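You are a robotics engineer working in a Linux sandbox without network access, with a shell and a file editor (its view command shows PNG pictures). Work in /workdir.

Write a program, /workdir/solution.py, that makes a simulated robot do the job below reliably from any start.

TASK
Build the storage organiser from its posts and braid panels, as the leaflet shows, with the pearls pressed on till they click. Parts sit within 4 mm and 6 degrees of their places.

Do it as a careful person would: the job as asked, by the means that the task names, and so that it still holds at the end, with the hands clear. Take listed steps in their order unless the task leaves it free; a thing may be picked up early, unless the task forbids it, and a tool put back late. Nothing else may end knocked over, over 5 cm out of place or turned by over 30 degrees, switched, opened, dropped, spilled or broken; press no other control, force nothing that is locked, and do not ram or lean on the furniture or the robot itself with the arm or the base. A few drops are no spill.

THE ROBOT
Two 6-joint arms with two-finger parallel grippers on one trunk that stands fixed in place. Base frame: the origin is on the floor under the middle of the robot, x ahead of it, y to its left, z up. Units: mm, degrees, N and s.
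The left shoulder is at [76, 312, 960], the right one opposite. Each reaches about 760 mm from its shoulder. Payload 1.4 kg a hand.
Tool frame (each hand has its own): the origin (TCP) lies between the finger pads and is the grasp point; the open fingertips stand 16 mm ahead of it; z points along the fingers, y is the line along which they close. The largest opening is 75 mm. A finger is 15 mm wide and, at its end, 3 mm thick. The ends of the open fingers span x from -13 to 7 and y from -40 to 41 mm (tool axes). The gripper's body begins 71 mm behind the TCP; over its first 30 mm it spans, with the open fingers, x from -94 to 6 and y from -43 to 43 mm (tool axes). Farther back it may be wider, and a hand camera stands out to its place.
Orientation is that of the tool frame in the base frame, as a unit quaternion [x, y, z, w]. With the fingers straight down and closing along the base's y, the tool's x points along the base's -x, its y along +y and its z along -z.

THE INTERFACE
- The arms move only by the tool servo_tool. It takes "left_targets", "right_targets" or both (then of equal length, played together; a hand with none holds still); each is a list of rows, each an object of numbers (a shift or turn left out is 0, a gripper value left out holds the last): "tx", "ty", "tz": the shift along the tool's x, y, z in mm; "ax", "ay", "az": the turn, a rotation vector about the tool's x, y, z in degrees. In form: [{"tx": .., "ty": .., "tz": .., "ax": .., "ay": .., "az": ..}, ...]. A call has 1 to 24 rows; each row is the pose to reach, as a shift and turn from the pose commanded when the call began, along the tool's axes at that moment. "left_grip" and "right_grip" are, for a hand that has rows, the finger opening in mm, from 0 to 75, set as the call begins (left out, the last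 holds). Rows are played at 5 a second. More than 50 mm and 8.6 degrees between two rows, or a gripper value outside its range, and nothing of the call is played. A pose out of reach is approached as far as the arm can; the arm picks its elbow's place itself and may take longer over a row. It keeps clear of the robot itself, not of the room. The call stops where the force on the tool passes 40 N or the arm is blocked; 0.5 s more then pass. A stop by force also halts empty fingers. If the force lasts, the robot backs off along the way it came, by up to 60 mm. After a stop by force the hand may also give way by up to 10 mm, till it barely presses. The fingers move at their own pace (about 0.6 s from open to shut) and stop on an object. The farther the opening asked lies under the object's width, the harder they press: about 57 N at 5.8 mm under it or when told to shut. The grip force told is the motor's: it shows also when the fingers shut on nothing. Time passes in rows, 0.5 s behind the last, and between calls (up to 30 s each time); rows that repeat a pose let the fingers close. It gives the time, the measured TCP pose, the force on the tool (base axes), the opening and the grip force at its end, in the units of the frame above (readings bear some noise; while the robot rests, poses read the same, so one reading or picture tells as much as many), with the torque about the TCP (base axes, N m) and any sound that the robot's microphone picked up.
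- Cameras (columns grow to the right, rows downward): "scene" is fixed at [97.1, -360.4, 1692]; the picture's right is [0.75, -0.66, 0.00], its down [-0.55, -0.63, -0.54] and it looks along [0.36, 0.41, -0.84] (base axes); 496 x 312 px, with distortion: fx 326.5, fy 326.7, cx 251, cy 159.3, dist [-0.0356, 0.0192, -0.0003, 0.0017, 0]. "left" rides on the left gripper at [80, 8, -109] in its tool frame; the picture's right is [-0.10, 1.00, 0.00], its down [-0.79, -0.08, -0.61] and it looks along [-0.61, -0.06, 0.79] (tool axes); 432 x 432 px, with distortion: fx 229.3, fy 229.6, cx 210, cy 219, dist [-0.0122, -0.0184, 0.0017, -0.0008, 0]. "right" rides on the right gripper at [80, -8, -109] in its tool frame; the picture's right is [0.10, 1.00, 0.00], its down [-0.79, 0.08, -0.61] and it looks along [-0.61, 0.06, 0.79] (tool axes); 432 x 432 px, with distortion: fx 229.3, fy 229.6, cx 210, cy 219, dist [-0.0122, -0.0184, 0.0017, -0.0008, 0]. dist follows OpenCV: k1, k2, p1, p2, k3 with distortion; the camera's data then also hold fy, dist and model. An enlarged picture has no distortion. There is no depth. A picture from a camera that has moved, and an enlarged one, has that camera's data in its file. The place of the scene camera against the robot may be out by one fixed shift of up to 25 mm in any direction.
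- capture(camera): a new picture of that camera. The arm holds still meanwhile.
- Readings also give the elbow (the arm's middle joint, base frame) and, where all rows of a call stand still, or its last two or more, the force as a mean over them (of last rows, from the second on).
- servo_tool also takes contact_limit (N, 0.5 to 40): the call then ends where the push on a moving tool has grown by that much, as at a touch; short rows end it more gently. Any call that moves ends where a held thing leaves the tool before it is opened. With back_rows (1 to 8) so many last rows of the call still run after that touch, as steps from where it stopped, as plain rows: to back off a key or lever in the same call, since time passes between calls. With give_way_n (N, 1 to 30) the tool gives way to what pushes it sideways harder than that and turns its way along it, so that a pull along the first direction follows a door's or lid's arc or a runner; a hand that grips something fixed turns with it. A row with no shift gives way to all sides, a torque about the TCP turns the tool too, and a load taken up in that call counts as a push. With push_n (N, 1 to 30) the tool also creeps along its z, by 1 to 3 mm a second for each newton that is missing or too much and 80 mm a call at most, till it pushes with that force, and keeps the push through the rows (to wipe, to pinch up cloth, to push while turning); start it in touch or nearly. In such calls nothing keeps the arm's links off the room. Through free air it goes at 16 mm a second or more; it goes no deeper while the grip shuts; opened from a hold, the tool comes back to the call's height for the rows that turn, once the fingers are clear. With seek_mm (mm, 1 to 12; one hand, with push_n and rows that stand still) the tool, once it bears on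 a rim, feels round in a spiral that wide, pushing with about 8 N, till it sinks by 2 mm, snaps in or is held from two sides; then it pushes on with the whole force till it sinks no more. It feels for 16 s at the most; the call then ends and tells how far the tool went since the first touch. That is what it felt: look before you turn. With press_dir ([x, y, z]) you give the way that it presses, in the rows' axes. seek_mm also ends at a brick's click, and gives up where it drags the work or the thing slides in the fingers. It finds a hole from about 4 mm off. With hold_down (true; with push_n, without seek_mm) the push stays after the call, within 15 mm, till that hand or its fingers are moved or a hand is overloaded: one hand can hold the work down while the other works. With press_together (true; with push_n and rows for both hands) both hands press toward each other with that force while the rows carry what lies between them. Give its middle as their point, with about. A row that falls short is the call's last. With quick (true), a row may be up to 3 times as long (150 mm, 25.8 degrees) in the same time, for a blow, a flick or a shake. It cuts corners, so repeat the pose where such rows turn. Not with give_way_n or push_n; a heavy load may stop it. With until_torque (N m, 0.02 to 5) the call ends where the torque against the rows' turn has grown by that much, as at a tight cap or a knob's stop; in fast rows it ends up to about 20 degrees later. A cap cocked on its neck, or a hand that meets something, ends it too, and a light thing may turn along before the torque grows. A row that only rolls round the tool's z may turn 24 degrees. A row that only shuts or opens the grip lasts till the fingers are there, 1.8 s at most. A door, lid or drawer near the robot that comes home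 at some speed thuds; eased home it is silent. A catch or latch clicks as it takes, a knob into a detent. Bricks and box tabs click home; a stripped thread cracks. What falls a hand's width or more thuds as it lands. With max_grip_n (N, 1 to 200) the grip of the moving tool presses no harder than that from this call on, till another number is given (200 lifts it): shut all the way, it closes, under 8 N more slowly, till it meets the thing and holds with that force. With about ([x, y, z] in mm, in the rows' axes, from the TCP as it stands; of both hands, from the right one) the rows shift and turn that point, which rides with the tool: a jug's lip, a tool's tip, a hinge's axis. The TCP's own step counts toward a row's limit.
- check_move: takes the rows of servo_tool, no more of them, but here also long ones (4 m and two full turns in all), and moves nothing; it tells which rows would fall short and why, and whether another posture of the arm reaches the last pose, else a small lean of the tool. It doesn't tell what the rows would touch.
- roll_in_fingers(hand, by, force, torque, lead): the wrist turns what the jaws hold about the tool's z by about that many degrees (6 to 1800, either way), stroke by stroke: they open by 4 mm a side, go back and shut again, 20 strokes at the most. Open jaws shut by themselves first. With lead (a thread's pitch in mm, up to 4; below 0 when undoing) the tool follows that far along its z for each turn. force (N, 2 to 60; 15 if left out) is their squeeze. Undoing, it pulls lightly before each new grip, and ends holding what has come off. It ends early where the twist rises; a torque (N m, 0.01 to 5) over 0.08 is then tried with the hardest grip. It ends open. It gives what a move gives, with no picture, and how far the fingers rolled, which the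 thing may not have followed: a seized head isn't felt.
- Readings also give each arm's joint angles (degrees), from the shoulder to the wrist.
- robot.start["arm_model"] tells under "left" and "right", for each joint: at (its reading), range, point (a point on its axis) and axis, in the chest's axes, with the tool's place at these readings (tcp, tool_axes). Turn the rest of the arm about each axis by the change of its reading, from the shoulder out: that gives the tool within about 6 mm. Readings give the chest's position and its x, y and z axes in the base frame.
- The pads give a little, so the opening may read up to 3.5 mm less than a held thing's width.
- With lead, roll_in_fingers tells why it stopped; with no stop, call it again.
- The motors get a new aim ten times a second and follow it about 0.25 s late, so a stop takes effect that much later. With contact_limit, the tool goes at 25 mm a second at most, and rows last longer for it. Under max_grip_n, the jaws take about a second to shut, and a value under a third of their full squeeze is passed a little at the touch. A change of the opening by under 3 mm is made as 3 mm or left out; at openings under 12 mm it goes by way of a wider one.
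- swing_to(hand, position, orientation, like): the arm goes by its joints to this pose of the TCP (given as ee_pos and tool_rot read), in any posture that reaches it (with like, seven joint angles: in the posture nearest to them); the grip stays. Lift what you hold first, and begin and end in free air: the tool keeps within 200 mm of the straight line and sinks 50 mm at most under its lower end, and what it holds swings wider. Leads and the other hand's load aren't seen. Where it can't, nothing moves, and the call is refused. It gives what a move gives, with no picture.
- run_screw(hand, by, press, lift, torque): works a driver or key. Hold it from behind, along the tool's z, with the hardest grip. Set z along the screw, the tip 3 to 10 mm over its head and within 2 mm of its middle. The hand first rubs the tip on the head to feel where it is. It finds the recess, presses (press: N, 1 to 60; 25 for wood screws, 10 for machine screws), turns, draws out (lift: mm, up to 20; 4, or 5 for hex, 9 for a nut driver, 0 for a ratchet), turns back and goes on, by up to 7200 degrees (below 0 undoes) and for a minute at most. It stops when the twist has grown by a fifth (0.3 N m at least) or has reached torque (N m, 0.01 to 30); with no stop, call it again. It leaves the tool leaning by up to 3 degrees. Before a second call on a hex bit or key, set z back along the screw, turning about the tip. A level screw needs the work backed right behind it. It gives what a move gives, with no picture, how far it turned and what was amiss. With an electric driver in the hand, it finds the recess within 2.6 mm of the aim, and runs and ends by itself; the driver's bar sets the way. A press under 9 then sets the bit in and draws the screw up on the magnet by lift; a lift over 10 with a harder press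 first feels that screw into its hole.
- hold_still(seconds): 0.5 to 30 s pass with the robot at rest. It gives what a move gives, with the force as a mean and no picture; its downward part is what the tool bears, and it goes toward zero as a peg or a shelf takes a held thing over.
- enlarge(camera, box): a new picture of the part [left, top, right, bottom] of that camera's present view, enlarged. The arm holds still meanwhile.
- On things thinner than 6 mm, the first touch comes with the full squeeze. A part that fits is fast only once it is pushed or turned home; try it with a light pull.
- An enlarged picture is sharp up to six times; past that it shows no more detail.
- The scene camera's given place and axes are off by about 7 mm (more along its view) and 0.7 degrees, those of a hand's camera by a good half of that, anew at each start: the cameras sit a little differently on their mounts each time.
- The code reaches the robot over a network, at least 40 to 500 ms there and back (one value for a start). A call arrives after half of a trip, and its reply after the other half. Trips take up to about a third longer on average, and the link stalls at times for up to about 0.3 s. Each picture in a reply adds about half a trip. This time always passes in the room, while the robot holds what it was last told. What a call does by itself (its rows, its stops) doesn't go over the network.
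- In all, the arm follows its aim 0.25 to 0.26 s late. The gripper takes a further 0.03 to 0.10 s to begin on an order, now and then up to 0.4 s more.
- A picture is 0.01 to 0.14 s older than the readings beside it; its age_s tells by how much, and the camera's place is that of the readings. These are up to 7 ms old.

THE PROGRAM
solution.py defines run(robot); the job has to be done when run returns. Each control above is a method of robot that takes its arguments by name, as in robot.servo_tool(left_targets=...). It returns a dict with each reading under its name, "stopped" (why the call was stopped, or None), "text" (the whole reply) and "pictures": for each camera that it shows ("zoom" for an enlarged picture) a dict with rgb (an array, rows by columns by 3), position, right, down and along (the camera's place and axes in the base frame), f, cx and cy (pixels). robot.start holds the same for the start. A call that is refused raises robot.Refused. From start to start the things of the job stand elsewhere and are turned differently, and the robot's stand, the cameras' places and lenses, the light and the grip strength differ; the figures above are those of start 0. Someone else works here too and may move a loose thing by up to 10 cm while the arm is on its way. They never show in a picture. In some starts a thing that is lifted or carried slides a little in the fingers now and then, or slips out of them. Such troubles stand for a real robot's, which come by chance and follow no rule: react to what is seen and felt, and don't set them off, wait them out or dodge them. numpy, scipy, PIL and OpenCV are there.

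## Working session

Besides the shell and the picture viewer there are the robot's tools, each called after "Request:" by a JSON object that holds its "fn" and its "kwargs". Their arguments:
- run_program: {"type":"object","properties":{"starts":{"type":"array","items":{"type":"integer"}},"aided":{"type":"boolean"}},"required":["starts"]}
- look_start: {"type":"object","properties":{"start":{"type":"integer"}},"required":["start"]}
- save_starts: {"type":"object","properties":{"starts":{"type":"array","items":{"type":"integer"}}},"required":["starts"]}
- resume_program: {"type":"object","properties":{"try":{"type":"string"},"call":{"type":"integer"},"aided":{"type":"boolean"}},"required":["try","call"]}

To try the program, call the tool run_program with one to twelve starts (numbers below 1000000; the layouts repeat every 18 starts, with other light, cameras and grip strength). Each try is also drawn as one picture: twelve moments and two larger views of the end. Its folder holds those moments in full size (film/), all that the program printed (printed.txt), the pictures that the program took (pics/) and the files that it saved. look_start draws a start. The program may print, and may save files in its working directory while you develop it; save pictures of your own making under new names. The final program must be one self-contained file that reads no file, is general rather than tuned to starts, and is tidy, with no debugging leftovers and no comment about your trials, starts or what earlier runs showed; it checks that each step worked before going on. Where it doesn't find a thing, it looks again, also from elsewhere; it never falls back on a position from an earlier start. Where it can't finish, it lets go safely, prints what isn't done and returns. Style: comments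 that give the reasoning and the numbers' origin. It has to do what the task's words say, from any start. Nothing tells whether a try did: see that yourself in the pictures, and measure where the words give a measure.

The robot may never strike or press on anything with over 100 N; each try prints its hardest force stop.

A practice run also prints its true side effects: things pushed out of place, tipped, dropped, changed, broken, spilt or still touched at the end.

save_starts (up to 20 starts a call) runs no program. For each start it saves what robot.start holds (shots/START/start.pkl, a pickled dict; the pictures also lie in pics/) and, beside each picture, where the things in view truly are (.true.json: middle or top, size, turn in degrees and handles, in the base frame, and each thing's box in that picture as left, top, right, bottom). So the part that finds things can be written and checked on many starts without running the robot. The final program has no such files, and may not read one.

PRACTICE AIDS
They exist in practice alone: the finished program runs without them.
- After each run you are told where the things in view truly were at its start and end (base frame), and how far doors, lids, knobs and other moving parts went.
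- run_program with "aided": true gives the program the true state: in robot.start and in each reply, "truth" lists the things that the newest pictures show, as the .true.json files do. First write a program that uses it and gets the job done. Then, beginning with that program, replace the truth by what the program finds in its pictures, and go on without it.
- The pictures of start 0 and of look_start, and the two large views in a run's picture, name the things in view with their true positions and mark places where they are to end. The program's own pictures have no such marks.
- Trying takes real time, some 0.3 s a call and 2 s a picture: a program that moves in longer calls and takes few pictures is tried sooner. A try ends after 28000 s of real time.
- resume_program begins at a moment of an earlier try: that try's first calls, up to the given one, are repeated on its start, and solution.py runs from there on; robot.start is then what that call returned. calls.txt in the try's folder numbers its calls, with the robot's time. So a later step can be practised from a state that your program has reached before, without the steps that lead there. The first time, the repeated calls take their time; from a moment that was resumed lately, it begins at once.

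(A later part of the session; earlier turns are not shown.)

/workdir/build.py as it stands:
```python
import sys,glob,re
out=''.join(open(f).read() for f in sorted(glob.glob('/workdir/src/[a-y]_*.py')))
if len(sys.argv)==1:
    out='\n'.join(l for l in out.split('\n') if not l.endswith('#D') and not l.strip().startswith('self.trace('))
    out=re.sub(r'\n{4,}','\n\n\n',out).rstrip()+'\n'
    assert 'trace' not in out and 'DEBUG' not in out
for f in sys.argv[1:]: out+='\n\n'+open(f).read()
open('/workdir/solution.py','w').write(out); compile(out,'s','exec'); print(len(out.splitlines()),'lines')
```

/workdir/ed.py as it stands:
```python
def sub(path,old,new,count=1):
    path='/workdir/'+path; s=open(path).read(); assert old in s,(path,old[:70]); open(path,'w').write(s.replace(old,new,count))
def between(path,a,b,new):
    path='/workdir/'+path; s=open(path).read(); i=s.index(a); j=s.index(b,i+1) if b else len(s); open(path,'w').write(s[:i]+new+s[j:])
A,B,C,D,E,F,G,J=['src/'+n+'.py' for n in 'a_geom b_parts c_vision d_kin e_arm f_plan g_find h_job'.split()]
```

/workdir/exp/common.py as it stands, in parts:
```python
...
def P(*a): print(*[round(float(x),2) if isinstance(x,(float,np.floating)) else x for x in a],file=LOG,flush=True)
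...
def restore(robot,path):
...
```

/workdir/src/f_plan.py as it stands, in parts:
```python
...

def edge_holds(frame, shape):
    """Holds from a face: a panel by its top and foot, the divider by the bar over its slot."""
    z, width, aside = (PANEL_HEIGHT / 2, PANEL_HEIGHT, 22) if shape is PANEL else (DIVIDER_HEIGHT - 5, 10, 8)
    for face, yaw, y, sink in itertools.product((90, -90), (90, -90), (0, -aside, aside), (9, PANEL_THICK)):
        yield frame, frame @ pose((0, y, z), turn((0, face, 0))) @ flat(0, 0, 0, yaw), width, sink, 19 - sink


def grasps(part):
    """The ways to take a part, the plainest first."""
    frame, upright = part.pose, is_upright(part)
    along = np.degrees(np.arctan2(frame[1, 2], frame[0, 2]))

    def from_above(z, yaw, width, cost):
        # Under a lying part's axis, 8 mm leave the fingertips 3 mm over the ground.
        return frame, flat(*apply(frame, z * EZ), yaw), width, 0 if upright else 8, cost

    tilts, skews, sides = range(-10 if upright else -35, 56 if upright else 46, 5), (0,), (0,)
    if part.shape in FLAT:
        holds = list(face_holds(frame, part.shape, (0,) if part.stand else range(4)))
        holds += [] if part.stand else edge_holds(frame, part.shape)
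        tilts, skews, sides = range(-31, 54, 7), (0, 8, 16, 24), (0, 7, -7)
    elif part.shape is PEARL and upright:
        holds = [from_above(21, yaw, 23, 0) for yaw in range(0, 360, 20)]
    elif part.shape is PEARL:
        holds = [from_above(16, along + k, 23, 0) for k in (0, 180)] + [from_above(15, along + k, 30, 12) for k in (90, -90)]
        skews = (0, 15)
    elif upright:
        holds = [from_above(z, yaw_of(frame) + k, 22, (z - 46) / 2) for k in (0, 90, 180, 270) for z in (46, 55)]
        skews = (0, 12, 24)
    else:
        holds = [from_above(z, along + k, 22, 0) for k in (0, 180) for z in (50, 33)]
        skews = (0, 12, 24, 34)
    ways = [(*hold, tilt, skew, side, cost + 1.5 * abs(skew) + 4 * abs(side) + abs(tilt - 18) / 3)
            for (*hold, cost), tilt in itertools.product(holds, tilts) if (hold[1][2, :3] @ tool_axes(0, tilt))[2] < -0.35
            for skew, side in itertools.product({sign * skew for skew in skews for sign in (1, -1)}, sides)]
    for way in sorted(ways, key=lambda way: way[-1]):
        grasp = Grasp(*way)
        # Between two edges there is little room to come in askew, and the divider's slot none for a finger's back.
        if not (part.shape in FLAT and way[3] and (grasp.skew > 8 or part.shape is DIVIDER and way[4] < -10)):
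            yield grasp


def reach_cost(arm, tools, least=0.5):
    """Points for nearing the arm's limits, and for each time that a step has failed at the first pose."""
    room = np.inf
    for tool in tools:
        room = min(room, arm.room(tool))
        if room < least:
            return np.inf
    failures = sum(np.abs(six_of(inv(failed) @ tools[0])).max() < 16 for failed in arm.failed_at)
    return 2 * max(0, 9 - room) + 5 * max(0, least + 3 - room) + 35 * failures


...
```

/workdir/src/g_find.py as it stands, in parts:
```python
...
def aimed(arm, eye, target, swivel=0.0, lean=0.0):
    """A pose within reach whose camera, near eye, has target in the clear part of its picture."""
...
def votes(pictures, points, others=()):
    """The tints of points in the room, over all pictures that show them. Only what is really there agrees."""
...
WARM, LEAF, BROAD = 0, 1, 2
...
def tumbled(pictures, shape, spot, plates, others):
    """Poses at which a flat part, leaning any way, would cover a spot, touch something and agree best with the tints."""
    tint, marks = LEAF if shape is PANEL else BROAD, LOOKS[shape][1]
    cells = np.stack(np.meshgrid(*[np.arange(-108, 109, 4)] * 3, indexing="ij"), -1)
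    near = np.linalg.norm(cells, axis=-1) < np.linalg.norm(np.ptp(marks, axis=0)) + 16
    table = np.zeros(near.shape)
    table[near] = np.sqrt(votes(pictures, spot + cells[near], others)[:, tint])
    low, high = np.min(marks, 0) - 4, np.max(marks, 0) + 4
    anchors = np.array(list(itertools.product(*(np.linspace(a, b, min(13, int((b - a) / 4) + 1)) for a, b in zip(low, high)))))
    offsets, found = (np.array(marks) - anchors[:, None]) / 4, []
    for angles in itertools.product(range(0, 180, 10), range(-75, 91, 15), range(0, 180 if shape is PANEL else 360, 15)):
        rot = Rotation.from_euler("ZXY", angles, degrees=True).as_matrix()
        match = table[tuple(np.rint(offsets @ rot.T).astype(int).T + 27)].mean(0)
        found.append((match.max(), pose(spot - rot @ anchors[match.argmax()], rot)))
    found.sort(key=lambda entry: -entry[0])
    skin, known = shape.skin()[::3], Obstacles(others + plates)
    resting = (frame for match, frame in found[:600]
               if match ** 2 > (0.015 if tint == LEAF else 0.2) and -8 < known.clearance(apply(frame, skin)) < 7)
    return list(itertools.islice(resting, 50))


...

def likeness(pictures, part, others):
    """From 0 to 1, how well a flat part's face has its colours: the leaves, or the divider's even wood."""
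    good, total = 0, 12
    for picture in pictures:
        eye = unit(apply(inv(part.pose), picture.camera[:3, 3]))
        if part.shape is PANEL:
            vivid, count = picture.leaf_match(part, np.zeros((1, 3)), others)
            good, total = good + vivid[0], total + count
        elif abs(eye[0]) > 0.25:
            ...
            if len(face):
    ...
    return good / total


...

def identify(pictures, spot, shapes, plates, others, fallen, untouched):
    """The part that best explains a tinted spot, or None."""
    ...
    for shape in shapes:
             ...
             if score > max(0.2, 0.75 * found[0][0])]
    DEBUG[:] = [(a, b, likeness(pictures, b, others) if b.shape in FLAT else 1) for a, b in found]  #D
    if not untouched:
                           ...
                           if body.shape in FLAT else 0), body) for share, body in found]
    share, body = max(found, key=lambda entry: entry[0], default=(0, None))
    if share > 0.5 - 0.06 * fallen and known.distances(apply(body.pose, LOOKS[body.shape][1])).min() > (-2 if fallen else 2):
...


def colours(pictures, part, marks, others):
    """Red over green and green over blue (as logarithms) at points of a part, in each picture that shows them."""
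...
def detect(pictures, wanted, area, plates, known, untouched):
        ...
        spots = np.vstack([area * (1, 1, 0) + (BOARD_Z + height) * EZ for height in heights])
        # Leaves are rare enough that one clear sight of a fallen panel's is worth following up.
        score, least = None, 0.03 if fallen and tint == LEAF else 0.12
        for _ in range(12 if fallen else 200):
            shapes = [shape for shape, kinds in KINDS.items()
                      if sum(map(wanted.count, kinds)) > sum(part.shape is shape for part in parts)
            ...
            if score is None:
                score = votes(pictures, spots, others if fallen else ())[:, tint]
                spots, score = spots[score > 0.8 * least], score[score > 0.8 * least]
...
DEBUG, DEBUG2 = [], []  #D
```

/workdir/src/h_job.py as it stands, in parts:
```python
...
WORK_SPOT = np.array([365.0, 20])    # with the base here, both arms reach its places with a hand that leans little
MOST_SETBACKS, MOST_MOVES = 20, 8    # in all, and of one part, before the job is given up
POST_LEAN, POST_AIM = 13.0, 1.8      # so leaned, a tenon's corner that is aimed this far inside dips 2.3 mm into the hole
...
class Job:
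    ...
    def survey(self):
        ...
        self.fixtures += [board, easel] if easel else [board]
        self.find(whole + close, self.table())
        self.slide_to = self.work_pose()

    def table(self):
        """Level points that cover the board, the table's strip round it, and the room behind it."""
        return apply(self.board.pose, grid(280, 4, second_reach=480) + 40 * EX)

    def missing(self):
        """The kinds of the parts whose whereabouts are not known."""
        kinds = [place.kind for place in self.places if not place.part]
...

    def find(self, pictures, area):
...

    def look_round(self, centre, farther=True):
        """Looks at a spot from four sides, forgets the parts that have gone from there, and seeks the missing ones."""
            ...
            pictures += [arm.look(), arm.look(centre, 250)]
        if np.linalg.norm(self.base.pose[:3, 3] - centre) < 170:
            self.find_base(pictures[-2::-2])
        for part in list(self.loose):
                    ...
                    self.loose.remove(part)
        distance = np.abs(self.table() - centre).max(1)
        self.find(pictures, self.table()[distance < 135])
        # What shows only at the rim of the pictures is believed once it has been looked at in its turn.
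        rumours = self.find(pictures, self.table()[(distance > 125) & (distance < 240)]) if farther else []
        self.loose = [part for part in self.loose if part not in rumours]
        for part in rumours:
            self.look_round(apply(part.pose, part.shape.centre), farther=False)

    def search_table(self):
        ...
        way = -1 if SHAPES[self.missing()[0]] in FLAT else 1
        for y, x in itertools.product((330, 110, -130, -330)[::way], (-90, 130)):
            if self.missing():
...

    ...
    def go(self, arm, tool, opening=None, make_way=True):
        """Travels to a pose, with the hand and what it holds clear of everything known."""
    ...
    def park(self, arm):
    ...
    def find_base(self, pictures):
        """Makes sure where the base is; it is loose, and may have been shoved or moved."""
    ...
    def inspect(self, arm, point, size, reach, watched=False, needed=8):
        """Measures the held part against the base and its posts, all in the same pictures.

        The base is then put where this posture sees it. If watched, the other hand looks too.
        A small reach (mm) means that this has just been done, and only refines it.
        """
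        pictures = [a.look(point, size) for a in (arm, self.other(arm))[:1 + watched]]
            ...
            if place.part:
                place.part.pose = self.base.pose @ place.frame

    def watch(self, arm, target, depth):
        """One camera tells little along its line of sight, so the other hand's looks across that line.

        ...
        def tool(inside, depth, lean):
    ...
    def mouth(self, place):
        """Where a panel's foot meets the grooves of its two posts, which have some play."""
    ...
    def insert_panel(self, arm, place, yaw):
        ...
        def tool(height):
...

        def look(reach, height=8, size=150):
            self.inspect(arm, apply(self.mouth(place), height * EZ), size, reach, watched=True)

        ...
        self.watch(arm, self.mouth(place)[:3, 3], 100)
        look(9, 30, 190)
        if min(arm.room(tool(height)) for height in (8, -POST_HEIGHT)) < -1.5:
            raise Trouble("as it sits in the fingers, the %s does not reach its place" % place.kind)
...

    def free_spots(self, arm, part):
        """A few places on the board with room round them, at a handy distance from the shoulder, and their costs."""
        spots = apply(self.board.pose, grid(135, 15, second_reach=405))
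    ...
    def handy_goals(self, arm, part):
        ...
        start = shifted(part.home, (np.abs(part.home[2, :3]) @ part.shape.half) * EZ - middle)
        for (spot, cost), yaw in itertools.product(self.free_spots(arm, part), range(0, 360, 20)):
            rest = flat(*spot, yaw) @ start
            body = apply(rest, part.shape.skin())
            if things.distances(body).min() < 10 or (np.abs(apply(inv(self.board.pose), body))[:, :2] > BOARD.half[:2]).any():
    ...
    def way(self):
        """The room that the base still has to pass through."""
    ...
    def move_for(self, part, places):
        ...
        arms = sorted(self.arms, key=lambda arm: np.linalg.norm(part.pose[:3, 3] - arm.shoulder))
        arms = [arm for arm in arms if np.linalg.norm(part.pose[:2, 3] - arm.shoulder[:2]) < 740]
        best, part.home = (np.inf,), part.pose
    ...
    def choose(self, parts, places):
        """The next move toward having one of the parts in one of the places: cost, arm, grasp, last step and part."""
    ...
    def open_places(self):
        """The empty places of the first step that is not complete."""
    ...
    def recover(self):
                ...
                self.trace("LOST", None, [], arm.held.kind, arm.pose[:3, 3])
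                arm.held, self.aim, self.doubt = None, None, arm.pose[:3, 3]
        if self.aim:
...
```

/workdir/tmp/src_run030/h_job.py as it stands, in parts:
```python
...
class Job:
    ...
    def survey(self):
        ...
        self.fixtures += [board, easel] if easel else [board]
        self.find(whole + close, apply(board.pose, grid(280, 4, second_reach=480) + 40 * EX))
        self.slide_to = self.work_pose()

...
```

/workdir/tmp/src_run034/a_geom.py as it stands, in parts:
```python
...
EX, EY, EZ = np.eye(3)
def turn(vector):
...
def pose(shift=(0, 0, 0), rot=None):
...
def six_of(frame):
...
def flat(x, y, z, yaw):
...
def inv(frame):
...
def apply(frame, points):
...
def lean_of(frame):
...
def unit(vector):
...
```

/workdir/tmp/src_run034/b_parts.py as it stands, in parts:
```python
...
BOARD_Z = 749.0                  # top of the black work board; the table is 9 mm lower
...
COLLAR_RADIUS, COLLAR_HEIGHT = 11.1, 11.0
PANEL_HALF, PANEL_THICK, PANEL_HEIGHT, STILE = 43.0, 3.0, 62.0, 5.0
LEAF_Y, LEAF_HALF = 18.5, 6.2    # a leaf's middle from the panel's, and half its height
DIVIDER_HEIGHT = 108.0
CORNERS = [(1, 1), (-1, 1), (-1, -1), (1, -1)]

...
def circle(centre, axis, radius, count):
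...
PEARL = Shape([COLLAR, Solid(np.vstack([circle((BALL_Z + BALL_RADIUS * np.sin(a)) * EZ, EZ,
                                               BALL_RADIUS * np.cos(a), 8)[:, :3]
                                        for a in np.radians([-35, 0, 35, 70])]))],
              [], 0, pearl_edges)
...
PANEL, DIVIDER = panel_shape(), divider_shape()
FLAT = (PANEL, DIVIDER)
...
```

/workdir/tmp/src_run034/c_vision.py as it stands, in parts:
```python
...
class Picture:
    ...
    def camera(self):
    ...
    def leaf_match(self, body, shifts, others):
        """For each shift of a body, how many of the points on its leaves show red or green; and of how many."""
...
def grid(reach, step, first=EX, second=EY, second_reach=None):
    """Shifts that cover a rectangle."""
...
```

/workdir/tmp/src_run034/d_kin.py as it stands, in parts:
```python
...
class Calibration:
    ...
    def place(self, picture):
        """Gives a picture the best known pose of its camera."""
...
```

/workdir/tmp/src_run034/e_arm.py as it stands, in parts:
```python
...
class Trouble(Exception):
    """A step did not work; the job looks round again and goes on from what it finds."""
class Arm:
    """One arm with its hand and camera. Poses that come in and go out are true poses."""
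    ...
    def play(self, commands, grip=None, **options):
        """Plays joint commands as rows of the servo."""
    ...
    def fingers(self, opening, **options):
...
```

```bash
cd /workdir; python3 - <<'E'
from ed import *
# --- looking round
between(J,"    def table(self):","    def missing(self):",'''    def table(self):
        """Level points on as much of the table as the arms reach; it runs on far to the left of the board, and behind it."""
        points = apply(self.board.pose, grid(312, 4, second_reach=600) + (88, 120, 0))
        return points[cdist(points[:, :2], [arm.shoulder[:2] for arm in self.arms]).min(1) < REACH]

''')
sub(J,"        self.find(whole + close, self.table())\n","        self.find(whole + close, apply(board.pose, grid(280, 4, second_reach=480) + 40 * EX))\n")
sub(J,"arm.shoulder[:2]) < 740]","arm.shoulder[:2]) < REACH]")
sub(J,"MOST_SETBACKS, MOST_MOVES =","REACH = 740.0                        # level distance from a shoulder at which a steep hand still takes a part\nMOST_SETBACKS, MOST_MOVES =")
between(J,"    def look_round(self, centre","        if np.linalg.norm(self.base.pose[:3, 3] - centre) < 170:",'''    def views_of(self, arm, centre, azimuths):
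        """A whole and an enlarged picture of a spot from each azimuth, counted from the shoulder; None is from above."""
        self.park(self.other(arm))
        back, pictures = unit((arm.shoulder - centre) * (1, 1, 0)), []
        for azimuth in azimuths:
            eye = 60 * back + 290 * EZ if azimuth is None else (190 - abs(azimuth) / 2) * turn((0, 0, azimuth)) @ back + 245 * EZ
            with contextlib.suppress(Trouble):      # the view from wherever the hand has got to will do
                self.go(arm, aimed(arm, centre + eye, centre), 75)
            pictures += [arm.look(), arm.look(centre, 250)]
        return pictures

    def look_round(self, centre, farther=True):
        """Looks at a spot from four sides, forgets the parts that have gone from there, and seeks the missing ones."""
        centre = np.r_[centre[:2], BOARD_Z]
        arm, other = sorted(self.arms, key=lambda arm: np.linalg.norm(centre - arm.shoulder) + 1000 * bool(arm.held))
        pictures, by_base = self.views_of(arm, centre, (-55, 0, 55, None)), np.linalg.norm(self.base.pose[:3, 3] - centre) < 190
''')
sub(J,"        if np.linalg.norm(self.base.pose[:3, 3] - centre) < 170:\n","        if by_base:\n")
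between(J,"        distance = np.abs(self.table() - centre).max(1)","        # What shows only at the rim",'''        distance = np.abs(self.table() - centre).max(1)
        self.find(pictures, self.table()[distance < 135])
        if by_base and self.missing() and not other.held:
            # Behind the organiser a part is hidden, or shows only its shaded side.
            more = self.views_of(arm, centre, (100, -100)) + self.views_of(other, centre, (-55, 0, 55))
            self.find(more, self.table()[distance < 135]) or self.find(pictures + more, self.table()[distance < 135])
''')
sub(J,"itertools.product((330, 110, -130, -330)[::way], (-90, 130))","itertools.product((550, 330, 110, -130, -330)[::way], (-90, 130))")
sub(J,"arm.held, self.aim, self.doubt = None, None, arm.pose[:3, 3]","arm.held, self.aim, self.doubt = None, None, apply(arm.pose @ arm.grasp, arm.held.shape.centre)")
# --- likeness
between(G,"def likeness(","def identify(",'''def unlikeness(pictures, part, others):
    """What a fit loses where a part lacks its colours: the leaves, the divider's even wood, a collar's gold."""
    good, total = 0, 12
    for picture in pictures:
        eye = unit(apply(inv(part.pose), picture.camera[:3, 3]))
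        if part.shape is PANEL:
            vivid, count = picture.leaf_match(part, np.zeros((1, 3)), others)
            good, total = good + vivid[0], total + count
        elif part.shape is PEARL:
            collar = circle(4 * EZ, EZ, COLLAR_RADIUS, 24)[:, :3]
            gold = colours([picture], part, collar[collar[:, :2] @ eye[:2] > 3], others)[1:, 1]
            good, total = good + np.sum(gold > 0.35), total + len(gold)
        elif part.shape is DIVIDER and abs(eye[0]) > 0.25:
            face = colours([picture], part, grid(30, 10, EY, EZ) + (PANEL_THICK * np.sign(eye[0]), 0, 40), others)[1:].sum(1)
            if len(face):
                good, total = good + np.sum((abs(face - np.median(face)) < 0.2) & (face > 0.2)), total + len(face)
    # The share that a true part shows at least in good light, and how much falling short of it counts.
    usual, weight = {PANEL: (0.6, 0.4), PEARL: (0.4, 0.6), DIVIDER: (0.85, 2)}.get(part.shape, (0, 0))
    return weight * max(0, usual - good / total)


''')
between(G,"    DEBUG[:] =","    share, body = max(found",'''    DEBUG[:] = [(a, b, unlikeness(pictures, b, others)) for a, b in found]  #D
    if not untouched:
        # Rope and the built frame have edges all over, so a stray part has to show its colours too.
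        found = [(share - unlikeness(pictures, body, others), body) for share, body in found]
''')
# --- relay
sub(J,'''    def free_spots(self, arm, part):
        """A few places on the board with room round them, at a handy distance from the shoulder, and their costs."""''','''    def free_spots(self, arm, part):
        """A few places on the board with room round them, at a handy distance from an arm's shoulder, and their costs."""''')
sub(J,'''        for (spot, cost), yaw in itertools.product(self.free_spots(arm, part), range(0, 360, 20)):
            rest = flat(*spot, yaw) @ start
''','''        # If it has been put in a handy spot already, then it is its place that this arm cannot reach.
        relay = part.moves and lean_of(start) < 30 and np.linalg.norm((middle - arm.shoulder)[:2]) < 460
        for (spot, cost), yaw in itertools.product(self.free_spots(self.other(arm) if relay else arm, part), range(0, 360, 20)):
            rest = flat(*spot, yaw) @ start
''')
# --- base check
sub(J,"            self.inspect(arm, apply(self.mouth(place), height * EZ), size, reach, watched=True)","            return self.inspect(arm, apply(self.mouth(place), height * EZ), size, reach, watched=True)")
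sub(J,"        look(9, 30, 190)\n","""        if look(9, 30, 190) < 0.7:      # a good fit has 0.8; with less, the base may have been turned
            self.find_base([hand.look() for hand in self.arms])
            look(9, 30, 190)
""")
sub(J,"""                place.part.pose = self.base.pose @ place.frame

""","""                place.part.pose = self.base.pose @ place.frame
        return share

""")
sub(J,"A small reach (mm) means that this has just been done, and only refines it.","A small reach (mm) means that this has just been done, and only refines it.\n        Returns the share of the edges of base and posts that the pictures bear out.")
# --- straddle
between(F,"def edge_holds(","def grasps(",'''def edge_holds(frame, shape):
    """Holds from a face: a panel by its top and foot, the divider by the bar over its slot or across its handle."""
    holds = ([(y, PANEL_HEIGHT / 2, 90, PANEL_HEIGHT) for y in (0, -22, 22)] if shape is PANEL else
             [(y, DIVIDER_HEIGHT - 5, 90, 10) for y in (0, -8, 8)] + [(0, HANDLE_Z, 0, HANDLE_WIDTH)])
    for face, (y, z, yaw, width), half_turn, sink in itertools.product((90, -90), holds, (0, 180), (9, PANEL_THICK)):
        yield frame, frame @ pose((0, y, z), turn((0, face, 0))) @ flat(0, 0, 0, yaw + half_turn), width, sink, 19 - sink


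''')
sub(F,"""        holds += [] if part.stand else edge_holds(frame, part.shape)
""","""        holds += [] if part.stand else edge_holds(frame, part.shape)
        if part.shape is DIVIDER:
            # Across its handle it can be taken by a hand that leans toward its face, and so from farther off.
            holds += [(frame, frame @ flat(0, 0, HANDLE_Z, yaw), HANDLE_WIDTH, 0, 12) for yaw in (0, 180)]
""")
between(F,"        # Between two edges there is little room","def reach_cost",'''        # Between two edges there is little room to come in askew, and the divider's slot none for a finger's back.
        if not (part.shape in FLAT and grasp.width > 6 and grasp.skew > 8 * (grasp.width < HANDLE_WIDTH)
                or grasp.width == 10 and way[4] < -10):
            yield grasp


''')
sub(B,"DIVIDER_HEIGHT = 108.0\n","DIVIDER_HEIGHT, HANDLE_WIDTH, HANDLE_Z = 108.0, 70.0, 88.0\n")
E
python3 build.py exp/common.py exp/main.py; cat > tmp/a7.py <<'E'
from lib import *
import glob,sys,re,time
def show(job):
    t=time.time(); pl=job.open_places(); m=job.choose([p for p in job.loose if any(p.kind==q.kind for q in pl)],pl)
    if m[0]==np.inf: print('none'); return
    cost,arm,g,fin,part=m
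    print(part.kind,apply(part.pose,part.shape.centre).round(),round(cost),arm.name,fin.__name__,'w',g.width,'skew',g.skew,'tilt',round(lean_of(g.tool@pose(rot=turn((180,0,0))))),'goal',g.goal_tool[:3,3].round(),round(lean_of(g.goal_tool@pose(rot=turn((180,0,0))))),'%.0fs'%(time.time()-t),(six_of(inv(g.goal[1].held)).round()[:3],bool(g.goal[1].goal)) if fin.__name__=='hand_over' else '')
for a in sys.argv[1:]:
    print(a,end=' '); show(restore(a+'.pkl'))
E
timeout 500 python3 tmp/a7.py 034_start39/state675 034_start42/state583 034_start42/state646 030_start20/state441 034_start37/state584 034_start44/state619 034_start43/state{580,831} 034_start44/state525 034_start45/state467
```

```text
2688 lines
034_start39/state675 divider [ 634. -237.  804.] 19 right insert_panel w 70.0 skew 0 tilt 34 goal [419.  72. 853.] 39 0s 
034_start42/state583 divider [ 631. -285.  801.] 21 right insert_panel w 70.0 skew 0 tilt 24 goal [414.  43. 854.] 25 0s 
034_start42/state646 divider [ 597. -277.  779.] 47 right insert_panel w 6 skew 24 tilt 78 goal [403.  44. 860.] 25 3s 
030_start20/state441 divider [ 633. -333.  802.] 15 right insert_panel w 70.0 skew 0 tilt 25 goal [410.   1. 855.] 25 0s 
034_start37/state584 divider [ 585. -237.  802.] 14 right insert_panel w 70.0 skew 0 tilt 18 goal [356.  69. 853.] 18 0s 
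034_start44/state619 divider [ 582. -286.  802.] 12 right insert_panel w 70.0 skew 0 tilt 18 goal [362.  25. 853.] 17 0s 
034_start43/state580 green panel [ 364. -216.  767.] 196 right hand_over w 62.0 skew 0 tilt 31 goal [ 430.    0. 1030.] 75 174s (array([-0., 12., 55.]), True)
034_start43/state831 pearl [434. 357. 764.] 76 left set_down w 23 skew 0 tilt 20 goal [258.  27. 770.] 20 4s 
034_start44/state525 green panel [ 313. -152.  752.] 206 right hand_over w 62.0 skew 0 tilt 24 goal [430. -50. 970.] 60 170s (array([ 0., 22., 55.]), True)
034_start45/state467 green panel [ 391. -237.  768.] 201 right hand_over w 62.0 skew 0 tilt 2 goal [360.   0. 970.] 30 110s (array([  0., -12.,  55.]), True)
```

```bash
cd /workdir; sed -i "s/'share %.2f'%s,'ball'.*$/'share %.2f'%s,'unlike %.2f'%unlikeness(clear,b,others))/" tmp/a3.py; (timeout 560 python3 tmp/a3.py 034_start39/find{328,751,800} 034_start46/find596 034_start47/find{582,606} 034_start43/find821 > tmp/fb0.txt 2>&1 & timeout 560 python3 tmp/fb.py 034_start38/find571 034_start46/find531 033_start0/find206 033_start8/find186 033_start1/find186 033_start3/find116 > tmp/fb1.txt 2>&1; wait); cat tmp/fb0.txt tmp/fb1.txt | tr -s ' ' | cut -c1-140
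cat > tmp/a8.py <<'E'
from lib import *
job,pictures,area=restore('034_start39/find316.pkl'); [vars(p).pop('tints',0) for p in pictures]
d=np.abs(job.table()-(491,500,749)).max(1); print([(p.kind,p.pose[:3,3].round()) for p in job.find(pictures,job.table()[d<135])], job.table().min(0),job.table().max(0))
E
timeout 100 python3 tmp/a8.py
```

```text
art39/find328 old [414. 457. 761.] 87 share 0.74 unlike 0.00
art39/find328 old [388. 278. 762.] 0 share 0.34 unlike 0.00
art39/find328 old [431. 370. 764.] 0 share 0.63 unlike 0.00
art39/find328 new [462. 606. 750.] 88 share 0.59 unlike 0.00
art39/find751 old [431. 370. 763.] 0 share 0.59 unlike 0.00
art39/find751 old [386. 278. 766.] 0 share 0.67 unlike 0.00
art46/find596 old [361. 173. 765.] 0 share 0.50 unlike 0.00
art47/find582 old [403. 403. 764.] 0 share 0.49 unlike 0.00
art47/find582 old [394. 284. 765.] 0 share 0.71 unlike 0.00
art47/find606 old [380. 492. 764.] 0 share 0.64 unlike 0.00
art47/find606 old [394. 284. 765.] 1 share 0.63 unlike 0.00
art47/find606 old [393. 401. 765.] 0 share 0.16 unlike 0.00
art43/find821 new [444. 352. 764.] 0 share 0.65 unlike 0.00
34_start38/find571 red p 11s want in ['T'] out [] true [(0.67, 0.09)] false [(0.42, 0.24), (0.42, 0.24)]
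34_start46/find531 green 2s want in ['T'] out [] true [(0.72, 0.11)] false [(0.36, 0.21)]
33_start0/find206 divid 20s want in ['T'] out [] true [(0.54, 0.0)] false [(0.19, 0.34), (0.23, 0.0)]
33_start8/find186 divid 46s want in ['T'] out [] true [(0.48, 0.0)] false [(0.55, 1.39), (0.52, 1.35)]
33_start1/find186 divid 57s want in ['T'] out [] true [(0.45, 0.0)] false [(0.24, 0.18), (0.24, 0.18)]
33_start3/find116 red p 9s want in ['T'] out [] true [(0.51, 0.0)] false [(0.28, 0.0)]
[('pearl', array([446., 610., 753.]))] [ 282.43 -379.76  749.  ] [798.58 821.3  749.  ]
```

```bash
cd /workdir; python3 - <<'E'
from ed import *
sub(G,"votes(pictures, spot + cells[near], others)[:, tint]","votes(pictures, spot + cells[near], others if tint == LEAF else ())[:, tint]")
sub(G,"""        # Leaves are rare enough that one clear sight of a fallen panel's is worth following up.
        score, least = None, 0.03 if fallen and tint == LEAF else 0.12
""","""        # Leaves are rare enough that one clear sight of a fallen panel's is worth following up.
        score, rare = None, fallen and tint == LEAF
        least = 0.03 if rare else 0.12
""")
sub(G,"others if fallen else ())[:, tint]","others if rare else ())[:, tint]")
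E
cat > exp/inject.py <<'E'
# development only: lets one part fall in transit, to practise the recovery
import random
INJ=dict(n={},armed=False,rng=None)
_follow=Arm.follow
def _wrap(name):
    f=getattr(Job,name)
    def g(self,*a):
        if INJ['rng'] is None:
            r=INJ['rng']=random.Random(int(self.base.pose[0,3]*1000))
            INJ['k']=r.choice([('insert_panel',k) for k in (0,1,2,3,4,5,5,4,6)]+[('insert_post',1),('insert_post',3),('insert_post',5),('press_pearl',0),('press_pearl',2)])
        INJ['armed']=(name,INJ['n'].get(name,0))==INJ['k']; INJ['n'][name]=INJ['n'].get(name,0)+1
        return f(self,*a)
    g.__name__=name; setattr(Job,name,g)
for _n in ('insert_panel','insert_post','press_pearl'): _wrap(_n)
def follow(self,path,rest=0,**o):
    if INJ['armed'] and self.held and 'grip' in o and len(path)>4:
        INJ['armed']=False; k=max(1,int(len(path)*INJ['rng'].uniform(.1,.8 if self.held.shape is not PEARL else .5)))
        _follow(self,path[:k]); P('   INJECT',COUNT[0],self.held.kind,(self.pose@self.grasp)[:3,3])
        self.play(path[k:k+2],grip=min(75,self.width+14)); self.fingers(0); raise Trouble('injected')
    return _follow(self,path,rest,**o)
Arm.follow=follow
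E
python3 build.py exp/common.py exp/main.py; timeout 300 python3 tmp/fb.py 033_start8/find186 033_start1/find186 034_start38/find571 | cut -c1-120; python3 build.py exp/common.py exp/main.py exp/inject.py; rm -rf tmp/src_run035; cp -r src tmp/src_run035
```

```text
2689 lines
33_start8/find186    divid 17s want in ['T'] out [] true [(0.48, 0.0)] false [(0.55, 1.7), (0.53, 1.26)]
33_start1/find186    divid 23s want in ['T'] out [] true [(0.57, 0.0)] false [(0.24, 0.18), (0.24, 0.18)]
34_start38/find571   red p 11s want in ['T'] out [] true [(0.67, 0.09)] false [(0.42, 0.24), (0.42, 0.24)]
2712 lines
```

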